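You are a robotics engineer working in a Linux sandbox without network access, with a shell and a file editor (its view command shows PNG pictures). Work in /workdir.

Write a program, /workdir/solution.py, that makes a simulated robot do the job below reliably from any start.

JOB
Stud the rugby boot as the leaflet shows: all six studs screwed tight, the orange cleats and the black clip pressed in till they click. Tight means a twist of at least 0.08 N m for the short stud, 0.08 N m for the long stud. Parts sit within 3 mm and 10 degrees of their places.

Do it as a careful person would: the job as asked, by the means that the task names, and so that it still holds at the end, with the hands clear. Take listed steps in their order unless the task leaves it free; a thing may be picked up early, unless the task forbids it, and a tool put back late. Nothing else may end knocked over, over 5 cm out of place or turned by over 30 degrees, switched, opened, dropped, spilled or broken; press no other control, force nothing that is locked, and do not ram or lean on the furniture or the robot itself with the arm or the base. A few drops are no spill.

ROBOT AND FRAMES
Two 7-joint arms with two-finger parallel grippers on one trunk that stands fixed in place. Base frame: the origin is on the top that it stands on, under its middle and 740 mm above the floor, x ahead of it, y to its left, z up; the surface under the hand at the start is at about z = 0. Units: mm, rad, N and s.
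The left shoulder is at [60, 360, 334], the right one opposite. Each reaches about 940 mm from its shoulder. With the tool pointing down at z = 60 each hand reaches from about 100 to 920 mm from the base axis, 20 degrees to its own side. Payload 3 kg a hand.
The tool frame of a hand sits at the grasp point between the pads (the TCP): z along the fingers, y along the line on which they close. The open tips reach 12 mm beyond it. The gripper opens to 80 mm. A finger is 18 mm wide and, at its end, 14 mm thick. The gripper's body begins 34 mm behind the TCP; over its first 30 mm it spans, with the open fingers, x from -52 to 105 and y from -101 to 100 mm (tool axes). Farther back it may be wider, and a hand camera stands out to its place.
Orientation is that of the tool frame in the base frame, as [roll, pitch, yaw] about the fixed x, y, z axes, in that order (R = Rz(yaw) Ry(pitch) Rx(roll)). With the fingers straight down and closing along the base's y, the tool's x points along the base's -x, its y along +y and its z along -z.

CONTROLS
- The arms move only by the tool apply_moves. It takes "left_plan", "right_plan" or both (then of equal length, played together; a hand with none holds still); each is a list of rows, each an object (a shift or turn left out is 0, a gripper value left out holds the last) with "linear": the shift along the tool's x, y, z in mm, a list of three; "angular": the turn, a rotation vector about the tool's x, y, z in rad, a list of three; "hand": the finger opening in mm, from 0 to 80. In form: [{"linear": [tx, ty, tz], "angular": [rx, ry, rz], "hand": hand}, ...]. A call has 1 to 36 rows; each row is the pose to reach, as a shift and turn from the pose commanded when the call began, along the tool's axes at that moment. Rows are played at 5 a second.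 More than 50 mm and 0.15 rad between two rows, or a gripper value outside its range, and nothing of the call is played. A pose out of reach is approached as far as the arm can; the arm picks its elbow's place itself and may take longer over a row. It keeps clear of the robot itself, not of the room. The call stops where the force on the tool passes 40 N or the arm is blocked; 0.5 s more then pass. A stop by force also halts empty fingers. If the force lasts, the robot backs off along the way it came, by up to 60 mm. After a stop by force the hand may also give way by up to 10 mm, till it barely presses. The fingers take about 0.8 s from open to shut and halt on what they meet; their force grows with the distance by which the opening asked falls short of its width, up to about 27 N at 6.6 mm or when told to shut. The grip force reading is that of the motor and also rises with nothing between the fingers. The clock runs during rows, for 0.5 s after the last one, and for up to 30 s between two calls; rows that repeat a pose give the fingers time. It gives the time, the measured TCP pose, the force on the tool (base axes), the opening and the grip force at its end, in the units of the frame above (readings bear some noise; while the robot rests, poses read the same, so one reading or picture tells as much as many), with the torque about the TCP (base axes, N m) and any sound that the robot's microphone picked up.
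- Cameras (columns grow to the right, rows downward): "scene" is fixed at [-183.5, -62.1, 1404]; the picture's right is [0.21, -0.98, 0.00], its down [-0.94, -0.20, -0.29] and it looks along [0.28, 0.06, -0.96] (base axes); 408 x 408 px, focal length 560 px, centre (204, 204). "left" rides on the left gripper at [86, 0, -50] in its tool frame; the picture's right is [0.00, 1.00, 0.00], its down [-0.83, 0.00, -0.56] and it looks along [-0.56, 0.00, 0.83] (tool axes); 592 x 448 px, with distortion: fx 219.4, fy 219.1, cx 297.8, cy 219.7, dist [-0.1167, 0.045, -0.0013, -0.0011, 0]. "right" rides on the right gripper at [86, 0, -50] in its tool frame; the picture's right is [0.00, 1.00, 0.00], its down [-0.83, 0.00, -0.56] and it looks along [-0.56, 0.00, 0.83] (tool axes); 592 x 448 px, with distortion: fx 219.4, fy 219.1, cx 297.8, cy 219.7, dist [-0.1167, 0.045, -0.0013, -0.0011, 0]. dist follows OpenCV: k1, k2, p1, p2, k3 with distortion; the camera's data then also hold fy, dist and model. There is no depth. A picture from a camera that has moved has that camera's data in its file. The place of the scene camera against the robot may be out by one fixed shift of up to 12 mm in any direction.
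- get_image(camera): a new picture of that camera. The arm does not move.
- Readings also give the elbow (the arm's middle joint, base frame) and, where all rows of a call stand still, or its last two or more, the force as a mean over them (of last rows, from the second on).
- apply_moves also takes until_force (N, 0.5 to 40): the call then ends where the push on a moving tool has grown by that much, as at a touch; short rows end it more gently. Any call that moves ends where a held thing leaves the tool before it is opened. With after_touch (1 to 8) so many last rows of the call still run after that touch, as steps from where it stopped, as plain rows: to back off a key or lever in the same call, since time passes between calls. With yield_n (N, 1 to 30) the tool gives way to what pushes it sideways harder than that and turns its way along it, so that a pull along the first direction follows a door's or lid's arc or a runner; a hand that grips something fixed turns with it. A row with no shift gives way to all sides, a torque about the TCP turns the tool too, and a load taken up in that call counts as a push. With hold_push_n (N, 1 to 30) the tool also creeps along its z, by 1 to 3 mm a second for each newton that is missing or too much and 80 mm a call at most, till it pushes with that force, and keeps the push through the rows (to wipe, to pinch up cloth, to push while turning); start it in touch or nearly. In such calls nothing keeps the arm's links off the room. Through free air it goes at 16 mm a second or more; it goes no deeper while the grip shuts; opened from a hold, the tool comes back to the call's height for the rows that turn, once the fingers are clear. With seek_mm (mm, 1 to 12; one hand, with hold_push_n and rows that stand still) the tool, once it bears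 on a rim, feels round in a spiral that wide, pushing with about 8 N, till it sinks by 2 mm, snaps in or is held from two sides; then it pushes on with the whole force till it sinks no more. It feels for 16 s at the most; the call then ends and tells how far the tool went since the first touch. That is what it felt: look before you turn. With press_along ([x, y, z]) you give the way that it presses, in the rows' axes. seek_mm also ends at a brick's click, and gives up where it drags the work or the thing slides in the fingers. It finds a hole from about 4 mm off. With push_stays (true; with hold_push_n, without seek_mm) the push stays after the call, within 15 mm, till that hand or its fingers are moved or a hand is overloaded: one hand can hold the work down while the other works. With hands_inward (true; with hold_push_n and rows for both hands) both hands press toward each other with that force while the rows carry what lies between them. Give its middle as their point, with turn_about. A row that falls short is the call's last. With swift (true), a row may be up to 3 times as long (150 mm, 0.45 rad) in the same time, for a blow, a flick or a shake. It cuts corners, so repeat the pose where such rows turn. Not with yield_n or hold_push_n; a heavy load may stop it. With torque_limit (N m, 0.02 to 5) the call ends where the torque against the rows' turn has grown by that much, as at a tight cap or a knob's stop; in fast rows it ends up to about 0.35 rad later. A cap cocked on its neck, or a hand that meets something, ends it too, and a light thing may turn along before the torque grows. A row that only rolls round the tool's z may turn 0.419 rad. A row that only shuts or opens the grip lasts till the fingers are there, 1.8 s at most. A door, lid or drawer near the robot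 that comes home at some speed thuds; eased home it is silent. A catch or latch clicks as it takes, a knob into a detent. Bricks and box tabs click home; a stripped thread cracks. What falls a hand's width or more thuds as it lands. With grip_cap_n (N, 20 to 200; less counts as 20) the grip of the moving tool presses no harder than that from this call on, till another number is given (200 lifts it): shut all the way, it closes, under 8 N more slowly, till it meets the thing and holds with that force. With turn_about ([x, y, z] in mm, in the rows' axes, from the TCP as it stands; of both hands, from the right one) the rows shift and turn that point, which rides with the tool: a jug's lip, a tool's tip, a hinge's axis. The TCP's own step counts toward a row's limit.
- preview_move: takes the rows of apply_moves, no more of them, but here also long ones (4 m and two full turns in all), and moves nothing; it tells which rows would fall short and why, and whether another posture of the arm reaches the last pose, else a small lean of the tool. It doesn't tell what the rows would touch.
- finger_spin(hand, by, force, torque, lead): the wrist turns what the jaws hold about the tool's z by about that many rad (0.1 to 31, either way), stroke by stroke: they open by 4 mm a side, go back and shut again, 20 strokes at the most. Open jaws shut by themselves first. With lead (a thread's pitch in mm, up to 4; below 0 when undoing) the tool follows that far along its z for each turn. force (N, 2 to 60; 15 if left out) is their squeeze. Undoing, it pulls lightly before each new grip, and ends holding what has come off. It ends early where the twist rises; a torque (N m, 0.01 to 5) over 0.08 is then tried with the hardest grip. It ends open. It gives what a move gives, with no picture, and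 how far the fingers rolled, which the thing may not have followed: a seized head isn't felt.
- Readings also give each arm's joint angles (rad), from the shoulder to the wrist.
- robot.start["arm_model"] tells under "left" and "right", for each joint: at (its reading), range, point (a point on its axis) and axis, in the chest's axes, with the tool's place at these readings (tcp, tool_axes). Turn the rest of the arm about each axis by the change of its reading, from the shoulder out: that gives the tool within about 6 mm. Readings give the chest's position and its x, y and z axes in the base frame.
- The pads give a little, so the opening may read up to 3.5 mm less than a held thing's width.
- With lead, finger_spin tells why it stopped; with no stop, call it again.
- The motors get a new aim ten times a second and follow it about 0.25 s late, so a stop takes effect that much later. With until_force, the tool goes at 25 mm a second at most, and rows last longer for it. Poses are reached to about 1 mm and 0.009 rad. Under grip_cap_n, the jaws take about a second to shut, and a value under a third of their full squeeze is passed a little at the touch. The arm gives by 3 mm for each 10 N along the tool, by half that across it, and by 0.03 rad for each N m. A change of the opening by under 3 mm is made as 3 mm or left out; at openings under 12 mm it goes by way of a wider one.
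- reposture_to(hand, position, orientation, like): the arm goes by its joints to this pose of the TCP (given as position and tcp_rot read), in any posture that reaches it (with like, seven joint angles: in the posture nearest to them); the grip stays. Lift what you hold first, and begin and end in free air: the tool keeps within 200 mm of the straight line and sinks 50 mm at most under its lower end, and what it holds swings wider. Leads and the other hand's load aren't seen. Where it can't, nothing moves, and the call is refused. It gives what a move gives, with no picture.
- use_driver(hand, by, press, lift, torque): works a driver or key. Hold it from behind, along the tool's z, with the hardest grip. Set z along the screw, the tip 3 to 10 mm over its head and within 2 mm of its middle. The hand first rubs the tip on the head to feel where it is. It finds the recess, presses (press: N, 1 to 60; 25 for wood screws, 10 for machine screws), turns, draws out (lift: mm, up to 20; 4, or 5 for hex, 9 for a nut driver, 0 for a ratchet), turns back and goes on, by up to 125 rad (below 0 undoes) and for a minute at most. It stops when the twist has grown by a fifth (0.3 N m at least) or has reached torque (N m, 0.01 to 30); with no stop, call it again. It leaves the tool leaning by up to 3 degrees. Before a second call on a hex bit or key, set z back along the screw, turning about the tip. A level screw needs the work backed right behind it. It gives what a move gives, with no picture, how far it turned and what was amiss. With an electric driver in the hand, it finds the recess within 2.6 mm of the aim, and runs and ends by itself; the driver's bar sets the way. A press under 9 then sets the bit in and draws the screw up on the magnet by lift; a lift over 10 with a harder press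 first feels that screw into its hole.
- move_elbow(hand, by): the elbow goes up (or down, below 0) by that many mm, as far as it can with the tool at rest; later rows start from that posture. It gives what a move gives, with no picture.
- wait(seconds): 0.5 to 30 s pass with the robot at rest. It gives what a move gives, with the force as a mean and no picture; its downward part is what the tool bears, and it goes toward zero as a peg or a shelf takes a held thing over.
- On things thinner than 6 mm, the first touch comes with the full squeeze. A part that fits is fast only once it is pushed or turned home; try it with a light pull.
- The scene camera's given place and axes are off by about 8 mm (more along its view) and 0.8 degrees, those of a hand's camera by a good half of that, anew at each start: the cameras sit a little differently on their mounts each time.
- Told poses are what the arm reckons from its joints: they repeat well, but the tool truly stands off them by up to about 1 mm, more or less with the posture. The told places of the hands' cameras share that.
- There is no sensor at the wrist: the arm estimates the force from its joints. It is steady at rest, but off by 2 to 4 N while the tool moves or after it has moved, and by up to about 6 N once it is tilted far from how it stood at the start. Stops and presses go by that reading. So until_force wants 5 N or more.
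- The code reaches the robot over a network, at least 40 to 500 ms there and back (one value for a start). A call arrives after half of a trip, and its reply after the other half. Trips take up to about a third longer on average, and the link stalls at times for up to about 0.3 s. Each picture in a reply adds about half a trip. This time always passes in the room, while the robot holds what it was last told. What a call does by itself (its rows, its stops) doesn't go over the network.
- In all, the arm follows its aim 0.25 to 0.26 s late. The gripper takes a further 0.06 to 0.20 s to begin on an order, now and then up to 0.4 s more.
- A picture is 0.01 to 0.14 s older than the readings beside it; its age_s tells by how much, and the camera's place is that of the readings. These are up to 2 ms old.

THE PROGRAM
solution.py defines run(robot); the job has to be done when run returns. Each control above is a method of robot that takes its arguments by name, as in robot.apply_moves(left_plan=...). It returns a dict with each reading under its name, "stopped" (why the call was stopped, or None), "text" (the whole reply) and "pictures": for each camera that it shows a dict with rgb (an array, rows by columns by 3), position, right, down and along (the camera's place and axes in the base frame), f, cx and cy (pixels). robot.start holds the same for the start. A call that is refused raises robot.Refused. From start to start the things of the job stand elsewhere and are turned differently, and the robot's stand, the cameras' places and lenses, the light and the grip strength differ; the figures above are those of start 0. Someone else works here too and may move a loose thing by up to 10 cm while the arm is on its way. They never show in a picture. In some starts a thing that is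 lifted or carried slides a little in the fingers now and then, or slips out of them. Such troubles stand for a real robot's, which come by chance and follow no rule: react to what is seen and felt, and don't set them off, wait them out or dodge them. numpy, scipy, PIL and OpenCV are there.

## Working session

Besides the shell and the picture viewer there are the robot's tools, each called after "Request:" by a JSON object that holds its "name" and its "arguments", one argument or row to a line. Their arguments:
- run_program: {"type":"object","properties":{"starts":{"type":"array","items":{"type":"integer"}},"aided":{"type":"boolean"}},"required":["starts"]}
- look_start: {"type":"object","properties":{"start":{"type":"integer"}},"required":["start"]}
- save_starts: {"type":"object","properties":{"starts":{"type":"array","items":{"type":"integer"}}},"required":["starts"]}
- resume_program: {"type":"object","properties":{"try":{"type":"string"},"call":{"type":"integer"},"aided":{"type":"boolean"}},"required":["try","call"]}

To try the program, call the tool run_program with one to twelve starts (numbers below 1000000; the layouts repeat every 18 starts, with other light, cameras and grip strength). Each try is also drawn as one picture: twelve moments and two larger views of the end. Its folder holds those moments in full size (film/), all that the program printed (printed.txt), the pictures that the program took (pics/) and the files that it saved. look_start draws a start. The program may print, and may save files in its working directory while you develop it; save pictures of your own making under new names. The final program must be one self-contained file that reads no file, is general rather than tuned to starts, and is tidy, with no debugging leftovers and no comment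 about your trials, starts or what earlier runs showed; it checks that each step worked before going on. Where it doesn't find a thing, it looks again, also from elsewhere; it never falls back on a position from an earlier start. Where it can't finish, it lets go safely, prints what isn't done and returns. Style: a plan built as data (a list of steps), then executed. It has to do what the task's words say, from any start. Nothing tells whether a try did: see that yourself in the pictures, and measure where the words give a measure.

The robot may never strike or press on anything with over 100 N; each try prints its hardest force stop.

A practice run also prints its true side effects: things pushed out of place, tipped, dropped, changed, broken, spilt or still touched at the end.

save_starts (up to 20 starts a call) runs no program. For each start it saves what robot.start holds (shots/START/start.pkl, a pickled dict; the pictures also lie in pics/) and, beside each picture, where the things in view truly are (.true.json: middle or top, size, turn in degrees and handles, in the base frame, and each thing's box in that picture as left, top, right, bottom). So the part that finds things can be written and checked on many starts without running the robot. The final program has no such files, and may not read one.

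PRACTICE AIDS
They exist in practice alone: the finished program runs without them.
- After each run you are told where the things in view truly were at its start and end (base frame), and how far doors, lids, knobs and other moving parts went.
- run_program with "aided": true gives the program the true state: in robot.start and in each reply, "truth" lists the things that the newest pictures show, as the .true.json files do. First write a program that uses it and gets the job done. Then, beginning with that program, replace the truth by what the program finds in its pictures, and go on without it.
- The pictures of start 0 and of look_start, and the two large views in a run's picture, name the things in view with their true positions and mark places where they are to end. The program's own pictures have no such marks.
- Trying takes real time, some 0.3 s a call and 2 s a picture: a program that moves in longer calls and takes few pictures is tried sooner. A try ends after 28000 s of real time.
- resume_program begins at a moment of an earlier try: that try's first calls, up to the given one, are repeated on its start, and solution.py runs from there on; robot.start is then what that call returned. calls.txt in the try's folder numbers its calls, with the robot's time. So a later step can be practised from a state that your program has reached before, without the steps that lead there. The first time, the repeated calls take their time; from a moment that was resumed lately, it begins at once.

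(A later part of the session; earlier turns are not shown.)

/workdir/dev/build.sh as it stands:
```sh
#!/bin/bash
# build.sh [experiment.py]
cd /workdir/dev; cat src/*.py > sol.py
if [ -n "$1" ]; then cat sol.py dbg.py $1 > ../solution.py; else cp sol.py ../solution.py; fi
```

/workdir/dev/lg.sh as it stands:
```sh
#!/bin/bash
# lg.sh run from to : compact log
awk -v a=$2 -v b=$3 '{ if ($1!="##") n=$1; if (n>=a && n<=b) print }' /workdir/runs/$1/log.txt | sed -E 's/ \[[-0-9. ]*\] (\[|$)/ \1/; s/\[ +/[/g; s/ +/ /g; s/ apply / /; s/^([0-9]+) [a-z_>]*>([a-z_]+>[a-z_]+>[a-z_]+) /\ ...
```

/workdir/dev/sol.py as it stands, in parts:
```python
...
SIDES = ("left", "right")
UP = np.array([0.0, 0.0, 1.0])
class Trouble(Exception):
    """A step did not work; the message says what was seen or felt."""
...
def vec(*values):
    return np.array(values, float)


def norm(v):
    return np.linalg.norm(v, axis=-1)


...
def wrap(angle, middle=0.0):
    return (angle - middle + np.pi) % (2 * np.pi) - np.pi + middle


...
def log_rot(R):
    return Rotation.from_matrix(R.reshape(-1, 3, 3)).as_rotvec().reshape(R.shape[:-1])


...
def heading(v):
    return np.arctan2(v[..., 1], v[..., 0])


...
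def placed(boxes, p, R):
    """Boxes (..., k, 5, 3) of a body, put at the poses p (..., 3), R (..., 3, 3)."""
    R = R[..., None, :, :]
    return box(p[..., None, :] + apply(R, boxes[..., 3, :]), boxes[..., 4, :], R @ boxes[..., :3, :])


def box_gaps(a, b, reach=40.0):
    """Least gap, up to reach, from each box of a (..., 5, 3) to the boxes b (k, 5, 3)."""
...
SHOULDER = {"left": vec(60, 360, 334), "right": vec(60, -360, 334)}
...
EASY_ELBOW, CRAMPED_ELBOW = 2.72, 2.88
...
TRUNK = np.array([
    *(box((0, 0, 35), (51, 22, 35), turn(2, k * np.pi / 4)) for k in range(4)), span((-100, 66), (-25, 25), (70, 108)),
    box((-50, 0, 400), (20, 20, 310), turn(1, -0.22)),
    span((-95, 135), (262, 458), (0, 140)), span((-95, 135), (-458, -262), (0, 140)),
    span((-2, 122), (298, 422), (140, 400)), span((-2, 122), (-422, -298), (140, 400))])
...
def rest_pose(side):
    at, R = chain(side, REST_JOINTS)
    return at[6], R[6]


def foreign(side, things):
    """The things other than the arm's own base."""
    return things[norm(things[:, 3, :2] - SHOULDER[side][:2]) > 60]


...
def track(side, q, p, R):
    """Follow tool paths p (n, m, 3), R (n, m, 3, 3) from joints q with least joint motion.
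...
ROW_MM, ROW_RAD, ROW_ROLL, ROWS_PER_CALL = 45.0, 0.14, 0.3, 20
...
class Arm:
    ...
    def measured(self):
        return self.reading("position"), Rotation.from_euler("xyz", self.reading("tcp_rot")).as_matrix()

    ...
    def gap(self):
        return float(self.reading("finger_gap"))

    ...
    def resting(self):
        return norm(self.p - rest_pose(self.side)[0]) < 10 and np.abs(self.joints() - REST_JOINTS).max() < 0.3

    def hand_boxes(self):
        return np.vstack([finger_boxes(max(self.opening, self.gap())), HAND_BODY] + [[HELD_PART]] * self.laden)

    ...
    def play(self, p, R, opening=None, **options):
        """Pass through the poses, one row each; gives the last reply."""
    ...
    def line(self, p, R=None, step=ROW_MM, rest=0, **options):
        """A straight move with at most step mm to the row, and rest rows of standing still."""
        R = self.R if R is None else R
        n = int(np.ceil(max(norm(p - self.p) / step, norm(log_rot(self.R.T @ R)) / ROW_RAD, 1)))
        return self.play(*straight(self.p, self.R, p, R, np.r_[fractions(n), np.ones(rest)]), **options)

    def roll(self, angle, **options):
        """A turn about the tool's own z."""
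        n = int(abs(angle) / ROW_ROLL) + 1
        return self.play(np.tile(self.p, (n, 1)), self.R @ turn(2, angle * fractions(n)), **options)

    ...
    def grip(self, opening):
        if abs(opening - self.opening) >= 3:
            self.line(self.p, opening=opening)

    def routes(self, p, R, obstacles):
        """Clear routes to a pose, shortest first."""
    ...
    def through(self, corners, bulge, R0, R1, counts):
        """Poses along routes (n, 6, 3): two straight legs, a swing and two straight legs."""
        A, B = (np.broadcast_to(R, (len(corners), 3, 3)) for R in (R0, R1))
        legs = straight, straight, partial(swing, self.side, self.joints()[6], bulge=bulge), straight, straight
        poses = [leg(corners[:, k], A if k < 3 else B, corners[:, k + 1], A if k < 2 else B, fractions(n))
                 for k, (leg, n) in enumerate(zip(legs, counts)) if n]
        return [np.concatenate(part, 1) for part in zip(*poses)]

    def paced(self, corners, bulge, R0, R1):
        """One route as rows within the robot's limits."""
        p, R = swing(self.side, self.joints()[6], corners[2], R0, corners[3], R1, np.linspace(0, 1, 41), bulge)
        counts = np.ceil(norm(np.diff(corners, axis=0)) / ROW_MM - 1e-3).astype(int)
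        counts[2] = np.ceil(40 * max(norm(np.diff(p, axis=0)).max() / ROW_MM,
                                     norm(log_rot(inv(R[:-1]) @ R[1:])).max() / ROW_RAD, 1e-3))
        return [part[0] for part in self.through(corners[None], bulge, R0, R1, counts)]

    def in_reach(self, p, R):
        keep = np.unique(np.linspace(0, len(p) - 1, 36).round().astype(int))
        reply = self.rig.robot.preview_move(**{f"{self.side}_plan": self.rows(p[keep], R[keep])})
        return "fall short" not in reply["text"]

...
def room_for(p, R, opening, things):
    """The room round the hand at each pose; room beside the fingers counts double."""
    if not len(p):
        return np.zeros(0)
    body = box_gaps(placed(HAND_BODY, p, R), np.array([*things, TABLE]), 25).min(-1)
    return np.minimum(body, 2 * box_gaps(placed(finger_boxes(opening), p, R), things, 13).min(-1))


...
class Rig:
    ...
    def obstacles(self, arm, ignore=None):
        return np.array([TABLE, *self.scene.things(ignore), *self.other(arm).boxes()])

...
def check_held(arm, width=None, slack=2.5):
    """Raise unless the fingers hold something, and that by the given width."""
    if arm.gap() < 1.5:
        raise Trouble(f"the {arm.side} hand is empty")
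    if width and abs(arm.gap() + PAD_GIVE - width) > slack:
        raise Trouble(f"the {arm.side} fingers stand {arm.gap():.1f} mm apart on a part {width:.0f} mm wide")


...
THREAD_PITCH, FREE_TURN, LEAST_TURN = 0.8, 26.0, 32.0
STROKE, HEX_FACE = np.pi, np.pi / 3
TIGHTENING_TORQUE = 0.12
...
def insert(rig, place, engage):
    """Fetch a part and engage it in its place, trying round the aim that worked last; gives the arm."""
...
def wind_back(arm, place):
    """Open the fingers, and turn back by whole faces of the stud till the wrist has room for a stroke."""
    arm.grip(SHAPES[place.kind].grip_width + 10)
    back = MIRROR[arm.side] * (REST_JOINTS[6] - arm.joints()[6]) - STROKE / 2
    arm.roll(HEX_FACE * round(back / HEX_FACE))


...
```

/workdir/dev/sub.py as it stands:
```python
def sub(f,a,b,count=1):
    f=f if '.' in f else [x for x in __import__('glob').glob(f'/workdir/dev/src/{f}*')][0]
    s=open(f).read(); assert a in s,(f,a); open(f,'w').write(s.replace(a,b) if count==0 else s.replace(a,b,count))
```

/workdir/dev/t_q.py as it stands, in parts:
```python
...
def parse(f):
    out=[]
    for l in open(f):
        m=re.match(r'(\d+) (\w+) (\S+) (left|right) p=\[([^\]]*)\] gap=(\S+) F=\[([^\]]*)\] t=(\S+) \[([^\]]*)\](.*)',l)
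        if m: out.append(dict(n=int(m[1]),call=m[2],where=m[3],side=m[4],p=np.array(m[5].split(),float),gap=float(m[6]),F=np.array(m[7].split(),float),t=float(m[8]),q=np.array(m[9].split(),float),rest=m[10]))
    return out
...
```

```bash
cd /workdir/dev; cat src/45_boot.py src/62_find.py src/63_match.py
```

```text
# ---------------------------------------------------------------- the boot

@dataclass(eq=False)
class Place:
    """A socket or slot: the part that it takes, and its mouth in the boot's frame (heel toward +y)."""
    kind: str
    at: np.ndarray


PLACES = [Place(kind, vec(*at)) for kind, at in (
    ("long stud", (20.8, 96.5, -3.9)), ("long stud", (-21.4, 96.6, -4.0)),
    ("short stud", (31.2, -29.5, 3.0)), ("short stud", (-30.0, -29.5, 3.0)),
    ("short stud", (26.6, -73.5, 3.0)), ("short stud", (-30.9, -73.4, 3.0)),
    ("cleat", (23.6, 57.3, -2.7)), ("cleat", (-23.2, 57.3, -2.7)),
    ("cleat", (-0.7, -51.5, 3.0)), ("cleat", (-4.7, -101.5, 1.3)),
    ("clip", (2.2, 12.1, 1.4)))]
MOUTHS = {"long stud": (0.0, 4.5), "short stud": (0.0, 4.5), "cleat": (4.5, 2.7), "clip": (13.3, 2.7)}
SOLE_Z = 123.0


def boot_axes(pose):
    """Origin and axes of the boot from x, y, z (mm) and roll, pitch, yaw (0.01 rad)."""
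    return pose[:3], turn(2, pose[5] / 100) @ turn(1, pose[4] / 100) @ turn(0, pose[3] / 100)


def mouth_scores(view, points, pitch):
    """For each kind of place, how much each point of a grid on the sole looks like its mouth."""
    tone = tones(view.sample(points))
    dark = (tone[..., 0] - 2 * tone[..., 2]).astype(np.float32)
    shown, scores = view.shows(points), {}
    for kind, (half_length, radius) in MOUTHS.items():
        x, y, _ = np.moveaxis(grid(np.zeros(3), np.eye(3), radius + 4, half_length + radius + 4, pitch), -1, 0)
        out = np.hypot(x, np.maximum(np.abs(y) - half_length, 0))
        pattern = np.clip((out - radius) / max(pitch, 1), -0.5, 0.5) + np.clip((out - 2.4) / max(pitch, 1), -0.5, 0.5)
        pad = [(n // 2, n // 2) for n in pattern.shape]
        score = cv2.matchTemplate(np.pad(dark, pad, "edge"), pattern.astype(np.float32), cv2.TM_CCOEFF_NORMED)
        scores[kind] = np.maximum(score, 0) ** 2 * shown
    return scores


def match_sole(views, pose, places, reach, turns, pitch):
    """The boot's pose, within reach of a guess, at which the given places show best, and how well."""
    origin, R = boot_axes(pose)
    n, spare = round(reach / pitch), round(115 / pitch)
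    points = grid(origin, R, (n + spare) * pitch, (n + spare) * pitch, pitch)
    each = [mouth_scores(view, points, pitch) for view in views]
    loose = np.ones((2 * round(2 / pitch) + 1,) * 2, np.uint8)
    scores = {kind: np.mean([cv2.GaussianBlur(cv2.dilate(s[kind], loose), None, 1) for s in each], 0) for kind in MOUTHS}
    far = norm(grid(np.zeros(3), np.eye(3), n * pitch, n * pitch, pitch)) / reach
    found = []
    for angle in turns:
        corners = np.round(apply(turn(2, angle), [place.at for place in places])[:, :2] / pitch).astype(int) + spare
        total = np.mean([scores[place.kind][i:i + 2 * n + 1, j:j + 2 * n + 1]
                         for place, (i, j) in zip(places, corners)], 0) - 0.03 * far - 0.1 * abs(angle)
        i, j = np.unravel_index(total.argmax(), total.shape)
        found.append((total[i, j], np.r_[points[i + spare, j + spare], pose[3:5], pose[5] + 100 * angle]))
    return max(found, key=lambda f: f[0])[::-1]


def trace_mouth(view, pose, place):
    """Pixels on the outline of a place's mouth, or None if it does not show clearly."""
    origin, R = boot_axes(pose)
    patch = grid(origin + R @ place.at, R, 12, 24, 0.5)
    score = mouth_scores(view, patch, 0.5)[place.kind][15:-15, 39:-39]
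    middle = patch[15:-15, 39:-39][np.unravel_index(score.argmax(), score.shape)]
    outline, normals = (v @ R.T for v in stadium(*MOUTHS[place.kind]))
    if score.max() < 0.35 or not view.shows(middle + outline).all():
        return None
    steps = np.arange(-2.0, 2.01, 0.1)
    for reach in (1.3, 0.8):
        tone = tones(view.sample(middle + outline[:, None] + normals[:, None] * steps[:, None])) * vec(1, 0, -2)
        slope = ndimage.gaussian_filter1d(tone, 2.5, axis=1, order=1)
        edge = np.maximum(slope.sum(-1), 0) if place.kind in ("cleat", "clip") else norm(slope)
        offsets = steps[(edge * (np.abs(steps) < reach)).argmax(1)]
        A = np.c_[normals @ R[:, :2], np.ones(len(normals)), (outline @ R[:, 1]) * (normals @ R[:, 0]) / 10]
        A[:, 3] *= MOUTHS[place.kind][0] > 0
        fit = least_squares(lambda x: A @ x - offsets, np.zeros(4), loss="cauchy", f_scale=0.2)
        middle = middle + R[:, :2] @ fit.x[:2]
    if np.median(np.abs(fit.fun)) > 0.3:
        return None
    along = (R[:, 1] + R[:, 0] * fit.x[3] / 10) * MOUTHS[place.kind][0] / 2
    return view.project(np.array([middle - along, middle + along]))


def fit_boot(sightings, pose, fix=None):
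    """The boot's pose, and given a first fix also the camera's mount, from (view, place, pixels)."""
    views = {view for view, _, _ in sightings} if fix is not None else ()

    def errors(x):
        origin, R = boot_axes(x[:6])
        for view in views:
            view.correct(x[6:])
        ends = [view.project(origin + (place.at + np.outer((-0.5, 0.5), (0, MOUTHS[place.kind][0], 0))) @ R.T) - uv
                for view, place, uv in sightings]
        level = np.r_[x[2] - SOLE_Z, x[3:5]] * (vec(1.2, 0.3, 0.3) if views else 0.3 if len(sightings) > 5 else 2.0)
        return np.r_[np.ravel(ends), level, (x[:6] - pose) * 0.01, x[6:] * vec(0.05, 0.05, 0.05, 0.3, 0.3, 0.3)]

    x = least_squares(errors, np.r_[pose, np.zeros(6) if fix is None else fix], loss="soft_l1", f_scale=0.5).x
    misses = np.abs(errors(x)[:4 * len(sightings)]).reshape(-1, 4).max(1, initial=0)
    return x[:6], x[6:], [sighting for sighting, miss in zip(sightings, misses) if miss < 2.0]


def sight_boot(view, pose, places):
    """Find the given places in one view, starting near a pose; gives the new pose and the sightings."""
    pose, _ = match_sole([view], pose, places, 24, np.radians(np.arange(-10, 11)), 1.0)
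    for _ in range(2):
        traces = [(view, place, trace_mouth(view, pose, place)) for place in places]
        pose, _, sightings = fit_boot([trace for trace in traces if trace[2] is not None], pose)
    return pose, sightings


# ---------------------------------------------------------------- finding things on the table

COARSE = 2.0
HOLDER_HEIGHT, SHEET_HEIGHT, BIN_HEIGHT = 16.0, 4.0, 135.0


def blurred(image, mm, pitch):
    return cv2.GaussianBlur(image.astype(np.float32), None, mm / pitch)


def likeness(kind, colour):
    """For colours relative to the table's: about 0 on the table, lit or shaded, and about 1 on a kind of thing."""
    r, g, b = np.moveaxis(colour, -1, 0)
    grey = (r + g + b) / 3 + 1e-6
    neutral = (b - r) / grey / 0.3
    return {"long stud": (r - g - 2.5 * np.maximum(g - b, 0)) / grey / 1.7,
            "cleat": np.min([(r - b) / 1.3, (g - b) / 0.35, (r - g) / 0.5], 0) / grey,
            "clip": np.minimum((1 - grey) / 0.7, 1.2 * neutral),
            "short stud": (neutral + 1.5 * np.maximum(grey - 1, 0)) * (r < 1.25 * g),
            "flat": neutral * (g < 1.15 * b), "bin": (g - b) / grey * (r < 1.4 * g)}[kind]


def locate_leaflet(views, boot):
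    """Middle of the leaflet's foot edge and its axes: the leaning plane on which the views agree best."""
    def axes(x):
        return boot[:3] * vec(1, 1, 0) + vec(x[0], 0, 0), turn(2, x[1] / 100)

    def disagreement(x, pitch):
        foot, R = axes(x)
        face = R @ turn(1, LEAFLET_LEAN - np.pi / 2)
        points = grid(foot + 75 * face[:, 0], face, 65, 170, pitch)
        prints = []
        for view in views:
            shade = tones(view.sample(points))[..., 0]
            shade = ndimage.gaussian_filter(shade, 0.8) - ndimage.gaussian_filter(shade, 4)
            prints.append(np.tanh(6 * shade) * view.shows(points))
        power = np.square(prints).sum()
        return (power - np.square(np.sum(prints, 0)).sum()) / power

    guess = min(((reach, angle) for reach in range(100, 260, 6) for angle in range(-16, 17, 4)),
                key=lambda x: disagreement(x, 5.0))
    fit = minimize(disagreement, guess, (2.5,), "Nelder-Mead",
                   options={"initial_simplex": guess + np.eye(3, 2) * 2.5, "xatol": 0.2, "fatol": 1})
    return axes(fit.x), -fit.fun


class TableMap:
    """The table's top as seen in several views, in colours relative to its own."""

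    def __init__(self, views, scene):
        self.points = grid(vec(scene.jig[0] / 2 + 125, scene.jig[1], 0), np.eye(3), scene.jig[0] / 2 + 125, 560, COARSE)
        screens = np.array([thing for thing in replace(scene, bins=[]).tall_things() if top(thing) > 20])
        self.layers = []
        for view in views:
            shown = view.shows(self.points + 8 * UP) & ~hidden(view.p, self.points + 8 * UP, screens, 4.0)
            weight = shown * (view.p[2] / norm(self.points - view.p) ** 2 * 300) ** 3
            if weight.any():
                table = np.median(view.sample(self.points)[weight > 0.2 * weight.max()], 0)
                self.layers.append((view, table + 4, weight))
        self.seen = sum(weight for _, _, weight in self.layers) > 0

    def likeness(self, kind, *heights):
        """How much an upright thing over each point looks like the kind at all of these heights."""
        each = [np.min([likeness(kind, (view.sample(self.points + z * UP) + 4) / table) for z in heights], 0)
                for view, table, _ in self.layers]
        return np.average(each, 0, [weight + 1e-9 for _, _, weight in self.layers]) * self.seen

    def covered(self, boxes, grow):
        inside = [(np.abs((self.points - b[3]) @ b[:3]) < b[4] + grow)[..., :2].all(-1) for b in boxes]
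        return np.any([np.zeros_like(self.seen), *inside], 0)

    def blocks(self, mask, height):
        """Boxes round the large, solid patches of a mask; height is a function of their area."""
        mask = ndimage.binary_opening(ndimage.binary_fill_holes(mask), np.hypot(*np.mgrid[-9:10, -9:10]) < 9.5)
        labels, count = ndimage.label(mask)
        for patch in (self.points[labels == k + 1, :2] for k in range(count)):
            centre, size, angle = cv2.minAreaRect(patch.astype(np.float32))
            if len(patch) * COARSE ** 2 > 0.6 * np.prod(size):
                z = height(np.prod(size)) / 2
                yield box((*centre, z), (size[0] / 2 + 1, size[1] / 2 + 1, z), turn(2, np.radians(angle)))

    def bins(self):
        return [box(b[3], b[4] + vec(12, 12, 0), b[:3])
                for b in self.blocks(blurred(self.likeness("bin", 0), 6, COARSE) > 0.3, lambda area: BIN_HEIGHT)]

    def flats(self, scene):
        grey = blurred(self.likeness("flat", 0, HOLDER_HEIGHT), 1, COARSE) * ~self.covered(scene.jig_boxes(), 3)
        level = max(np.median(grey[grey > 0.4]) / 2, 0.3) if (grey > 0.4).any() else 0.4
        return list(self.blocks(grey > level, lambda area: HOLDER_HEIGHT if 8000 < area < 17000 else SHEET_HEIGHT))

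    def parts(self, scene, least):
        """The loose parts that show at least so well, most distinct first, with rough poses."""
        found = []
        plain = ~self.covered([*scene.jig_boxes(), *scene.flats], 4)
        for kind, size in (("long stud", 4), ("cleat", 4), ("clip", 7), ("short stud", 4)):
            like = np.clip(self.likeness(kind, 8), -0.3, 1.3)
            if kind in ("clip", "short stud"):
                like = np.minimum(like, self.likeness("flat", 8) * 1.5)
                around = blurred(like * plain * self.seen, 30, COARSE) / (blurred(plain * self.seen, 30, COARSE) + 1e-3)
                like = (like - np.maximum(around, 0)) * plain * self.seen
            peaks = blurred(like, size, COARSE) * ~self.covered(scene.bins, 0)
            for i, j in np.argwhere((peaks > least) & (peaks == ndimage.maximum_filter(peaks, 3 * size - 1))):
                near = norm(self.points - self.points[i, j]) < 4.5 * size
                xy, weights = self.points[near, :2], np.maximum(like[near] - peaks[i, j] / 2, 1e-6)
                axis = np.linalg.eigh(np.cov(xy.T, aweights=weights))[1][:, int("stud" in kind)]
                part = Part(kind, SHAPES[kind].ready, np.average(xy, 0, weights), heading(axis))
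                if not any(box_gaps(part.box(), other.box()[None]) < -6 for _, other in found):
                    found.append((peaks[i, j], replace(part, floor=scene.floor(part.xy))))
        return [part for _, part in sorted(found, key=lambda f: -f[0])]


# ---------------------------------------------------------------- measuring a part

FINE = 0.4
RARE_REST = 0.98
COLOUR_WEIGHT = {"long stud": 2.0, "short stud": 1.0, "cleat": 3.0, "clip": 1.0}


@cache
def facets(kind):
    """For each convex piece of a part: its middle height, its triangles and their normals."""
    hulls = [ConvexHull(piece) for piece in (SHAPES[kind].foot, *SHAPES[kind].body)]
    return [(hull.points[:, 2].mean(), hull.points[hull.simplices], hull.equations[:, :3]) for hull in hulls]


def sketch(part, eye, half):
    """A part as it would show on the level grid through its middle: its normals, and how much of its own colour."""
    p, R = part.pose()
    n, centre, local_eye = round(half / FINE), part.middle(), (eye - p) @ R
    image, sight = np.zeros((2 * n + 1, 2 * n + 1, 4), np.float32), unit(centre - eye)
    for z, triangles, normals in sorted(facets(part.kind), key=lambda piece: -abs(piece[0] - local_eye[2])):
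        front = ((local_eye - triangles[:, 0]) * normals).sum(1) > 0
        rays, normals = p + triangles[front] @ R.T - eye, normals[front] @ R.T
        level = eye + rays * (centre[2] - eye[2]) / rays[..., 2:]
        pixels = np.round(16 * ((level - centre)[..., 1::-1] / FINE + n)).astype(np.int32)
        mirrors_the_room = np.clip(0.6 + 0.7 * (sight[2] - 2 * (normals @ sight) * normals[:, 2]), 0, 1)
        colours = np.where(part.kind == "short stud", mirrors_the_room, 1.0) * (z > 0 or "stud" not in part.kind)
        for triangle, normal, colour in zip(pixels, normals, colours):
            cv2.fillConvexPoly(image, triangle, (*normal, colour), shift=4)
    return image


def edge_field(image, floor=None):
    """The direction of the edges as doubled angles, about 1 long on a clear edge, however faint."""
    gx, gy = np.gradient(blurred(image, 0.5, FINE), FINE, axis=(0, 1))
    xx, yy, xy = (gx * gx).sum(-1), (gy * gy).sum(-1), (gx * gy).sum(-1)
    floor = floor or 4 * np.quantile(xx + yy, 0.4) + 1e-4
    return np.dstack([xx - yy, 2 * xy]) / (blurred(xx + yy, 1.2, FINE) + floor)[..., None]


def evidence(view, scene, guess, half):
    """The edges and the part's colour round a guess, as a view shows them on the level grid."""
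    points = grid(guess.middle(), np.eye(3), half, half, FINE)
    rgb, solids = view.sample(points), scene.solids()
    shown = view.shows(points) & ~hidden(view.p, points, solids)
    bare = shown & ~hidden(view.p, points + (points - view.p) * 0.3, solids)
    bare = bare if bare.mean() > 0.2 else np.ones_like(bare)
    counted = shown & bare if guess.kind in ("clip", "short stud") else shown
    colour = blurred(likeness(guess.kind, (rgb + 4) / (np.median(rgb[bare], 0) + 4)) * counted, 0.4, FINE)
    colour = np.clip(colour / max(np.sort(colour, None)[-400], 0.5), 0, 1)
    return np.dstack([edge_field(tones(rgb)) * shown[..., None], np.where(counted, colour, 0.5)]).astype(np.float32)


def agreement(part, eye, seen, half):
    """How well a part explains the evidence, for each shift along the table; about 1 for a perfect match."""
    image, weight = sketch(part, eye, half), COLOUR_WEIGHT[part.kind]
    edges, fill = edge_field(image * vec(1, 1, 1, 0.5), 0.05), blurred(image[..., 3], 0.6, FINE)
    pattern = np.dstack([edges / norm(edges).sum() ** 0.5 / 30, weight * fill / 2000]).astype(np.float32)
    return cv2.matchTemplate(seen, pattern, cv2.TM_CCORR) - weight * (fill * fill).sum() / 4000


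def match_part(views, scene, guess, reach, rests, yaws):
    """The pose near a guess in which a part best explains the views, its score and its lead over other poses."""
    half = 42 if guess.kind == "clip" else 26
    seen = [evidence(view, scene, guess, half + reach) for view in views]

    def tried(part):
        first, *others = (agreement(part, view.p, image, half) for view, image in zip(views, seen))
        score = (first + sum(ndimage.maximum_filter(other, 3) for other in others)) / len(views)
        i, j = np.unravel_index(score.argmax(), score.shape)
        return (score[i, j] * (1 if part.rest == SHAPES[part.kind].ready else RARE_REST),
                replace(part, xy=guess.xy + vec(i, j) * FINE - reach))

    def refined(part, steps):
        for step in steps:
            score, part = max((tried(replace(part, yaw=part.yaw + k * step)) for k in range(-2, 3)), key=lambda f: f[0])
        return score, part

    found = sorted((tried(replace(guess, rest=rest, yaw=yaw)) for rest in rests for yaw in yaws), key=lambda f: -f[0])
    distinct = []
    for _, part in found:
        if len(distinct) < 4 and not any(alike(part, other) for _, other in distinct):
            distinct.append(refined(part, (0.06,)))
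    (lead, best), *rivals = sorted(distinct, key=lambda f: -f[0])
    return *refined(best, (0.025,))[::-1], lead - max((score for score, _ in rivals), default=0)


def alike(a, b):
    """Whether two parts rest the same way, near enough."""
    period = 2 if a.rest in ("upright", "inverted") else 1
    return a.rest == b.rest and (abs(wrap(period * (a.yaw - b.yaw))) < 0.6 or period == 2 and "stud" in a.kind)
```

```bash
cd /workdir/dev; ./lg.sh 035_start62 558 590 170; echo; ./lg.sh 035_start66 822 850 170
```

```text
562 go>retire>reach R p=[484.8 -363. 314.2] gap=64.0 F=[-1. 1.6 0.7] t=997.2 
563 go>retire>reach R p=[430.1 -473.8 339.9] gap=64.0 F=[0.3 2.4 0.1] t=998.6 
565 relocate>go>reach R p=[389.4 12.7 246.3] gap=64.0 F=[-0.3 2.2 1.1] t=1003.7 
566 relocate>go>reach R p=[150.6 236.4 57.5] gap=64.0 F=[1.5 1.8 1.7] t=1007.4 
567 confirm>look>line R p=[151.2 237.2 57.5] gap=64.0 F=[1.2 2.1 1.4] t=1008.6 
## match 1 short stud lying [133.6 246.6] y52 f0 s1.64 l1.64 true lying d[-0.4 -0.4] dy2
569 relocate>pick>line R p=[151.3 236.8 38.4] gap=64.0 F=[1. 1.6 0.8] t=1010.1 
570 pick>settle>line R p=[151.2 236.6 21.1] gap=64.0 F=[0.9 1.6 1. ] t=1011.4 
571 pick>settle>line R p=[151.1 236.8 20.1] gap=64.0 F=[0.8 1.6 0.5] t=1012.3 
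572 pick>settle>line R p=[151.6 235.1 20.9] gap=64.0 F=[0.7 1.5 -0.1] t=1013.1 
573 pick>settle>line R p=[150.4 236.1 20.2] gap=64.0 F=[0.3 1.3 1.1] t=1014.0 
574 relocate>pick>line R p=[150.4 235.9 17.5] gap=64.0 F=[0.7 2.4 0.7] t=1015.1 
575 pick>grip>line R p=[150.4 236. 17.5] gap=0.0 F=[1.2 2.5 0.8] t=1016.5 
## TROUBLE the R hand is empty
576 pick>grip>line R p=[150.4 236. 17.6] gap=63.1 F=[1. 2.4 0.9] t=1018.2 
577 relocate>pick>line R p=[151.4 235.5 56.9] gap=63.1 F=[0.2 2. 1.6] t=1019.1 
578 go>grip>line R p=[151.5 235.8 57.1] gap=80.1 F=[0.1 1.8 1.6] t=1020.4 
580 inspect>go>reach R p=[159.4 165.3 199.4] gap=80.1 F=[0.3 2. 0.1] t=1025.5 
581 inspect>go>reach R p=[179.5 137.3 199.5] gap=80.1 F=[0.7 2.3 0.8] t=1030.1 
582 inspect>go>reach R p=[179.9 135.1 60.9] gap=80.1 F=[-0.1 1.3 0.1] t=1032.0 
583 inspect>look>line R p=[180. 135.1 61.2] gap=80.1 F=[-0.1 1.5 0.3] t=1032.8 
## match 1 short stud lying [149.3 151.2] y63 f0 s1.32 l0.31 true lying d[-0.7 0.2] dy3
585 go>grip>line R p=[180.3 135.5 61.2] gap=12.5 F=[1. 2.3 -0.2] t=1036.1 
## preview 586 R [157.62 167.51 14.8 ] right hand would fall short: row 26, 27, 28, 29, 30, 31, 32, 33, 34 (row 26: the arm would meet the other arm; short by 2.0 mm and 
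## preview 587 R [157.62 167.51 14.8 ] right hand would fall short: row 25, 26, 27, 28, 29, 30, 31, 32, 33, 34 (row 25: the arm would meet the other arm; short by 1.0 mm 
## preview 588 R [157.62 167.51 14.8 ] right hand would fall short: row 26, 27, 28, 29, 30, 31, 32, 33, 34 (row 26: the arm would meet the other arm; short by 2.0 mm and 
590 go>retire>reach R p=[467.2 -380.4 316. ] gap=12.5 F=[-0.3 2.1 0. ] t=1041.8 

824 use>retire>reach R p=[429.3 -475.6 339.2] gap=80.0 F=[-1.4 0.8 1.8] t=1834.5 
825 go>grip>line L p=[430.5 474.4 340.2] gap=69.7 F=[0.1 0.8 0.5] t=1835.7 
827 relocate>go>reach L p=[256.9 17.5 104.9] gap=69.7 F=[3.2 1.8 2.4] t=1840.8 
828 relocate>go>reach L p=[256.9 17.2 54.8] gap=69.7 F=[1.7 0.3 2.7] t=1841.8 
829 confirm>look>line L p=[257. 17.3 54.9] gap=69.7 F=[1.8 0.1 2.7] t=1843.2 
## match 1 cleat lying [287.1 27. ] y-61 f0 s3.89 l3.88 true lying d[3.1 1. ] dy-6
831 relocate>pick>line L p=[266.6 15.7 36. ] gap=69.7 F=[1. -0.2 2.4] t=1844.5 
832 pick>settle>line L p=[272.3 14.2 19.6] gap=69.7 F=[2.1 0.9 1.9] t=1845.9 
833 pick>settle>line L p=[271. 13.8 20.4] gap=69.7 F=[1.7 1. 2. ] t=1846.7 
834 pick>settle>line L p=[272.1 13.1 20.5] gap=69.7 F=[2. 0.6 2. ] t=1847.5 
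835 pick>settle>line L p=[272. 13.2 20.4] gap=69.7 F=[1.9 1.4 1.9] t=1848.3 
836 relocate>pick>line L p=[273.3 13.4 18.5] gap=69.7 F=[2. 0.8 1.2] t=1849.6 
837 pick>grip>line L p=[273.4 13.3 18.3] gap=0.0 F=[2. 0.7 2.3] t=1851.2 
## TROUBLE the L hand is empty
838 pick>grip>line L p=[273.4 13.2 18.2] gap=70.2 F=[2. 0.7 2.3] t=1852.6 
839 relocate>pick>line L p=[260. 17.7 55.7] gap=70.2 F=[2.2 0.5 1.3] t=1853.5 
840 go>grip>line L p=[260.1 17.5 55.8] gap=80.0 F=[2.5 0.8 1.3] t=1855.0 
842 inspect>go>reach L p=[322.5 -153.2 159.3] gap=80.0 F=[1.7 0.1 2.4] t=1860.8 
843 inspect>go>reach L p=[334.2 -221.6 66.1] gap=80.0 F=[1.4 0.9 1.8] t=1863.0 
844 inspect>look>line L p=[333.9 -221.7 66.5] gap=80.0 F=[1.2 0.8 1.8] t=1863.8 
## match 1 cleat lying [406.5 -220.9] y-27 f0 s2.70 l0.57 true lying d[-0.5 1.1] dy-1
846 go>grip>line L p=[333.9 -221.6 66.4] gap=18.6 F=[1.2 0.8 1.8] t=1867.0 
848 fetch>go>reach L p=[420.2 -229.2 55.5] gap=18.6 F=[0.6 0.2 1.2] t=1868.7 
849 confirm>look>line L p=[420.3 -229. 55.7] gap=18.6 F=[0.2 0.6 1.6] t=1869.5 
## match 1 cleat lying [405.7 -220.9] y-25 f0 s2.25 l2.25 true lying d[-1.3 1.1] dy1
```

```bash
cd /workdir/runs; python3 - <<'P'
import re,glob,collections
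C=collections.defaultdict(list)
for f in sorted(glob.glob('03[235]_*/log.txt')):
    L=[l for l in open(f)]; kind=None; prev=None
    for i,l in enumerate(L):
        if l.startswith('## match'): kind=' '.join(l.split()[3:5])
        if l[0].isdigit():
            if 'relocate>pick>grip' in l and 'pick>grip' not in prev:
                g0=float(re.search(r'gap=(\S+)',prev)[1]); g1=float(re.search(r'gap=(\S+)',l)[1])
                nxt=[m for m in L[i+1:i+40] if m[0].isdigit()]
                sd=[m for m in nxt[:14] if 'set_down>line' in m]
                g2=float(re.search(r'gap=(\S+)',sd[0])[1]) if sd else -1
                after=[m for m in L[i+1:i+45] if m.startswith('## match')]
                a=after[0].split()[3:6] if after else ''
                C[g0>50,kind.split()[0]].append((f[:11],round(g0),g1,g2,'upright' in a or 'inverted' in a or 'leaning' in a))
            prev=l
for k,v in sorted(C.items()):
    bad=[x for x in v if x[2]<1.5 or x[3]<1.5]
    print(k,len(v),'bad',len(bad),'changed',sum(abs(x[2]-x[3])>2 for x in v if x not in bad),'odd rest',sum(x[4] for x in v),bad)
P
```

```text
(False, 'cleat') 167 bad 3 changed 1 odd rest 1 [('032_start37', 37, 22.6, -1, True), ('033_start4/', 39, 22.9, -1, False), ('035_start69', 38, 23.5, -1, False)]
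(False, 'clip') 9 bad 0 changed 0 odd rest 9 []
(False, 'long') 45 bad 0 changed 2 odd rest 0 []
(False, 'short') 104 bad 1 changed 2 odd rest 1 [('032_start37', 31, 16.6, -1, False)]
(True, 'cleat') 16 bad 2 changed 1 odd rest 2 [('033_start2/', 68, 0.0, -1, False), ('035_start66', 70, 0.0, -1, False)]
(True, 'clip') 7 bad 0 changed 0 odd rest 7 []
(True, 'long') 6 bad 2 changed 0 odd rest 0 [('032_start51', 71, 0.0, -1, False), ('032_start51', 64, 0.0, -1, False)]
(True, 'short') 13 bad 1 changed 0 odd rest 0 [('035_start62', 64, 0.0, -1, False)]
```

```bash
cd /workdir/dev; cp -r src bak/src035; cat sub.py; cat > /tmp/ed.py <<'P'
import sys; sys.path.insert(0,'/workdir/dev')
from sub import sub
sub('70','''

def opposite(side):
    return SIDES[side == "left"]
''','')
sub('20','''def finger_boxes(opening):''','''def opposite(side):
    return SIDES[side == "left"]


def finger_boxes(opening):''')
sub('20','''def link_boxes(side, q):''','''def crowding(side, p, R):
    """How far the wrist comes into the berth that the robot keeps round the other shoulder."""
    return np.maximum(SHOULDER_BERTH - norm(p - 155 * R[..., 2] - SHOULDER[opposite(side)]), 0)


def link_boxes(side, q):''')
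sub('20','''EASY_ELBOW, CRAMPED_ELBOW = 2.72, 2.88
''','''EASY_ELBOW, CRAMPED_ELBOW = 2.72, 2.88
SHOULDER_BERTH = 255.0
''')
sub('30','''        self.camera_fix = np.zeros(6)
''','''        self.camera_fix, self.trail = np.zeros(6), []
''')
sub('30','''        """Clear routes to a pose, shortest first."""''','''        """Clear routes to a pose; short ones that keep off the other shoulder come first."""''')
sub('30','''        corners = np.array([[p0, *a, *b[::-1], p] for a in outs for b in ins])
        corners = corners[np.argsort(norm(np.diff(corners, axis=1)).sum(1))]
        for batch, bulge in product(np.array_split(corners, np.arange(6, len(corners), 12)), (1.0, 0.2)):
            ps, Rs = self.through(batch, bulge, R0, R, (3, 4, 16, 4, 3))
            q, room = track(self.side, q0, ps, Rs)
            easy = q[..., 3].max(1) < np.maximum(q[:, -1, 3], max(q0[3], CRAMPED_ELBOW)) + 0.04
            for k in np.flatnonzero((room > 0) & easy):
                if (box_gaps(placed(hand, ps[k], Rs[k]), obstacles).min() >= margin
                        and box_gaps(link_boxes(self.side, q[k]), foreign(self.side, obstacles)).min() > 0):
                    yield self.paced(batch[k], bulge, R0, R)
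''','''        corners = np.array([[p0, *a, *b[::-1], p] for a in outs for b in ins] * 2)
        bulge = np.repeat((1.0, 0.2), len(corners) // 2)
        ps, Rs = self.through(corners, bulge[:, None, None], R0, R, (3, 4, 16, 4, 3))
        order = np.argsort(norm(np.diff(corners, axis=1)).sum(1) - 50 * bulge + 20 * crowding(self.side, ps, Rs).max(1))
        for batch in np.array_split(order, np.arange(6, len(order), 40)):
            q, room = track(self.side, q0, ps[batch], Rs[batch])
            easy = (room > 0) & (q[..., 3].max(1) < np.maximum(q[:, -1, 3], max(q0[3], CRAMPED_ELBOW)) + 0.04)
            for k, joints in zip(batch[easy], q[easy]):
                if (box_gaps(placed(hand, ps[k], Rs[k]), obstacles).min() >= margin
                        and box_gaps(link_boxes(self.side, joints), foreign(self.side, obstacles)).min() > 0):
                    yield self.paced(corners[k], bulge[k], R0, R)
''')
sub('30','''(0 * UP, outward * 70, outward * 140, vec(-70, 0, 0)):''','''(0 * UP, outward * 70, outward * 140, outward * -90, vec(-70, 0, 0)):''')
sub('30','''    def reach(self, p, R, onward=None, ignore=None):
        """Go to a pose by a clear route, if there is one and a further point can be reached from there."""
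        for ps, Rs in islice(self.routes(p, R, self.rig.obstacles(self, ignore)), 3):
            further = [] if onward is None else [(p + onward) / 2, onward]
            if self.in_reach(np.array([*ps, *further]), np.array([*Rs, *[R] * len(further)])):
                reply = self.play(ps, Rs)
                if not reply["stopped"] and 3 < norm(self.measured()[0] - p) < 25:
                    reply = self.line(p, R, rest=2)
                short = norm(self.measured()[0] - p)
                if reply["stopped"] or short > 6:
                    self.p, self.R = self.measured()
                    raise Trouble(f"the {self.side} hand stopped {short:.0f} mm short on its way ({reply['stopped']})")
                return True
        return False
''','''    def follow(self, p, R):
        """Play a route through free air, and see that the hand arrives."""
        reply = self.play(p, R)
        if not reply["stopped"] and 3 < norm(self.measured()[0] - p[-1]) < 25:
            reply = self.line(p[-1], R[-1], rest=2)
        short = norm(self.measured()[0] - p[-1])
        if reply["stopped"] or short > 6:
            self.p, self.R = self.measured()
            raise Trouble(f"the {self.side} hand stopped {short:.0f} mm short on its way ({reply['stopped']})")

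    def reach(self, p, R, onward=None, ignore=None):
        """Go to a pose by a clear route, if there is one and a further point can be reached from there."""
        for ps, Rs in islice(self.routes(p, R, self.rig.obstacles(self, ignore)), 0, 19, 6):
            further = [] if onward is None else [(p + onward) / 2, onward]
            if self.in_reach(np.array([*ps, *further]), np.array([*Rs, *[R] * len(further)])):
                way_back = np.array([*ps[::-1], self.p]), np.array([*Rs[::-1], self.R])
                self.follow(ps, Rs)
                self.trail.append(way_back)
                return True
        return False

    def back_out(self):
        """Go back along the last route, if the hand still stands at its end and the way is still clear."""
        if not self.trail:
            return False
        p, R = self.trail.pop()
        gaps = box_gaps(placed(self.hand_boxes(), p, R), self.rig.obstacles(self), 4).min(-1)
        at_its_end = norm(p[0] - self.p) < 25 and norm(log_rot(self.R.T @ R[0])) < ROW_RAD
        if not (at_its_end and gaps.min() > gaps[0] - 1 and self.in_reach(p, R)):
            return False
        self.follow(p, R)
        return True
''')
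sub('30','''        if not self.reach(*rest_pose(self.side)):
            any(self.reach(self.p + way * length, self.R) for length in (160, 60) for way in (UP, -self.R[:, 2]))
        if not self.resting():''','''        while not self.reach(*rest_pose(self.side)):
            if not self.back_out():
                any(self.reach(self.p + way * length, self.R) for length in (160, 60) for way in (UP, -self.R[:, 2]))
                break
        self.trail = []
        if not self.resting():''')
sub('00','from itertools import islice, product','from itertools import islice')
sub('65','''            + (50 - box_gaps(links, foreign(side, TRUNK), 50).min(-1)) / 8)''','''            + (50 - box_gaps(links, foreign(side, TRUNK), 50).min(-1)) / 8 + crowding(side, p, R) / 5)''')
sub('65','''    """The poses that have room, also on a short way out, with the cost of a tight fit added."""
    room = room_for(poses.p, poses.R, poses.opening, things)
    poses, room = poses[room > least], room[room > least]
''','''    """The poses that have room, also as the fingers close and on a short way out, with the cost of a tight fit added."""
    room = np.full(len(poses), np.inf)
    for shut in (0.0, 0.5, 1.0):
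        room = np.minimum(room, room_for(poses.p, poses.R, poses.opening + shut * (poses.width - poses.opening), things))
        poses, room = poses[room > least], room[room > least]
''')
sub('80','''        arm.grip(0)
        check_held(arm, grip.width, 2.5 if final else 0.7 * grip.width)
''','''        close_on(arm, grip)
        check_held(arm, grip.width, 2.5 if final else 0.7 * grip.width)
''')
sub('80','''def pick(rig, arm, part, grip, final):''','''def close_on(arm, grip):
    """Shut the fingers; from far apart by small steps, since one of them then has to slide the part along."""
    steps = np.arange(grip.opening - 4, max(grip.width - 3, 12), -4) if grip.opening > grip.width + 20 else ()
    for opening in (*steps, 0):
        if arm.line(arm.p, opening=opening)["stopped"]:
            raise Trouble(f"the {arm.side} fingers were stopped as they closed")


def pick(rig, arm, part, grip, final):''')
sub('85','''    """Turn a stud down the free part of its thread, with the hand kept on the socket's axis."""
    wind_back(arm, place)
    while rig.turned[place] < FREE_TURN:
        arm.line(arm.p - UP * THREAD_PITCH * STROKE / (2 * np.pi))
        arm.grip(0)
        if arm.gap() < 1.5 or arm.roll(STROKE, torque_limit=2 * TIGHTENING_TORQUE)["stopped"]:
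            break
        rig.turned[place] += STROKE
        wind_back(arm, place)
''','''    """Turn a stud down the free part of its thread, with the hand kept on the socket's axis; ends if it binds."""
    start, first, binds = arm.p, rig.turned[place], 0
    wind_back(arm, place)
    while rig.turned[place] < FREE_TURN and binds < 2:
        arm.line(start - UP * THREAD_PITCH * (rig.turned[place] - first + STROKE) / (2 * np.pi))
        arm.grip(0)
        if arm.gap() < 1.5:
            break
        before = arm.R
        arm.roll(STROKE, torque_limit=BINDING_TORQUE)
        rolled = wrap(heading((before.T @ arm.R)[:, 0]), STROKE / 2)
        rig.turned[place] += rolled
        binds = binds + 1 if rolled < 1 else 0
        wind_back(arm, place)
''')
sub('85','TIGHTENING_TORQUE = 0.12\n','TIGHTENING_TORQUE, BINDING_TORQUE = 0.12, 0.3\n')
P
python3 /tmp/ed.py; grep -n "product" src/*; ./build.sh; python3 -c "import ast;ast.parse(open('sol.py').read())"
```

```text
def sub(f,a,b,count=1):
    f=f if '.' in f else [x for x in __import__('glob').glob(f'/workdir/dev/src/{f}*')][0]
    s=open(f).read(); assert a in s,(f,a); open(f,'w').write(s.replace(a,b) if count==0 else s.replace(a,b,count))
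```

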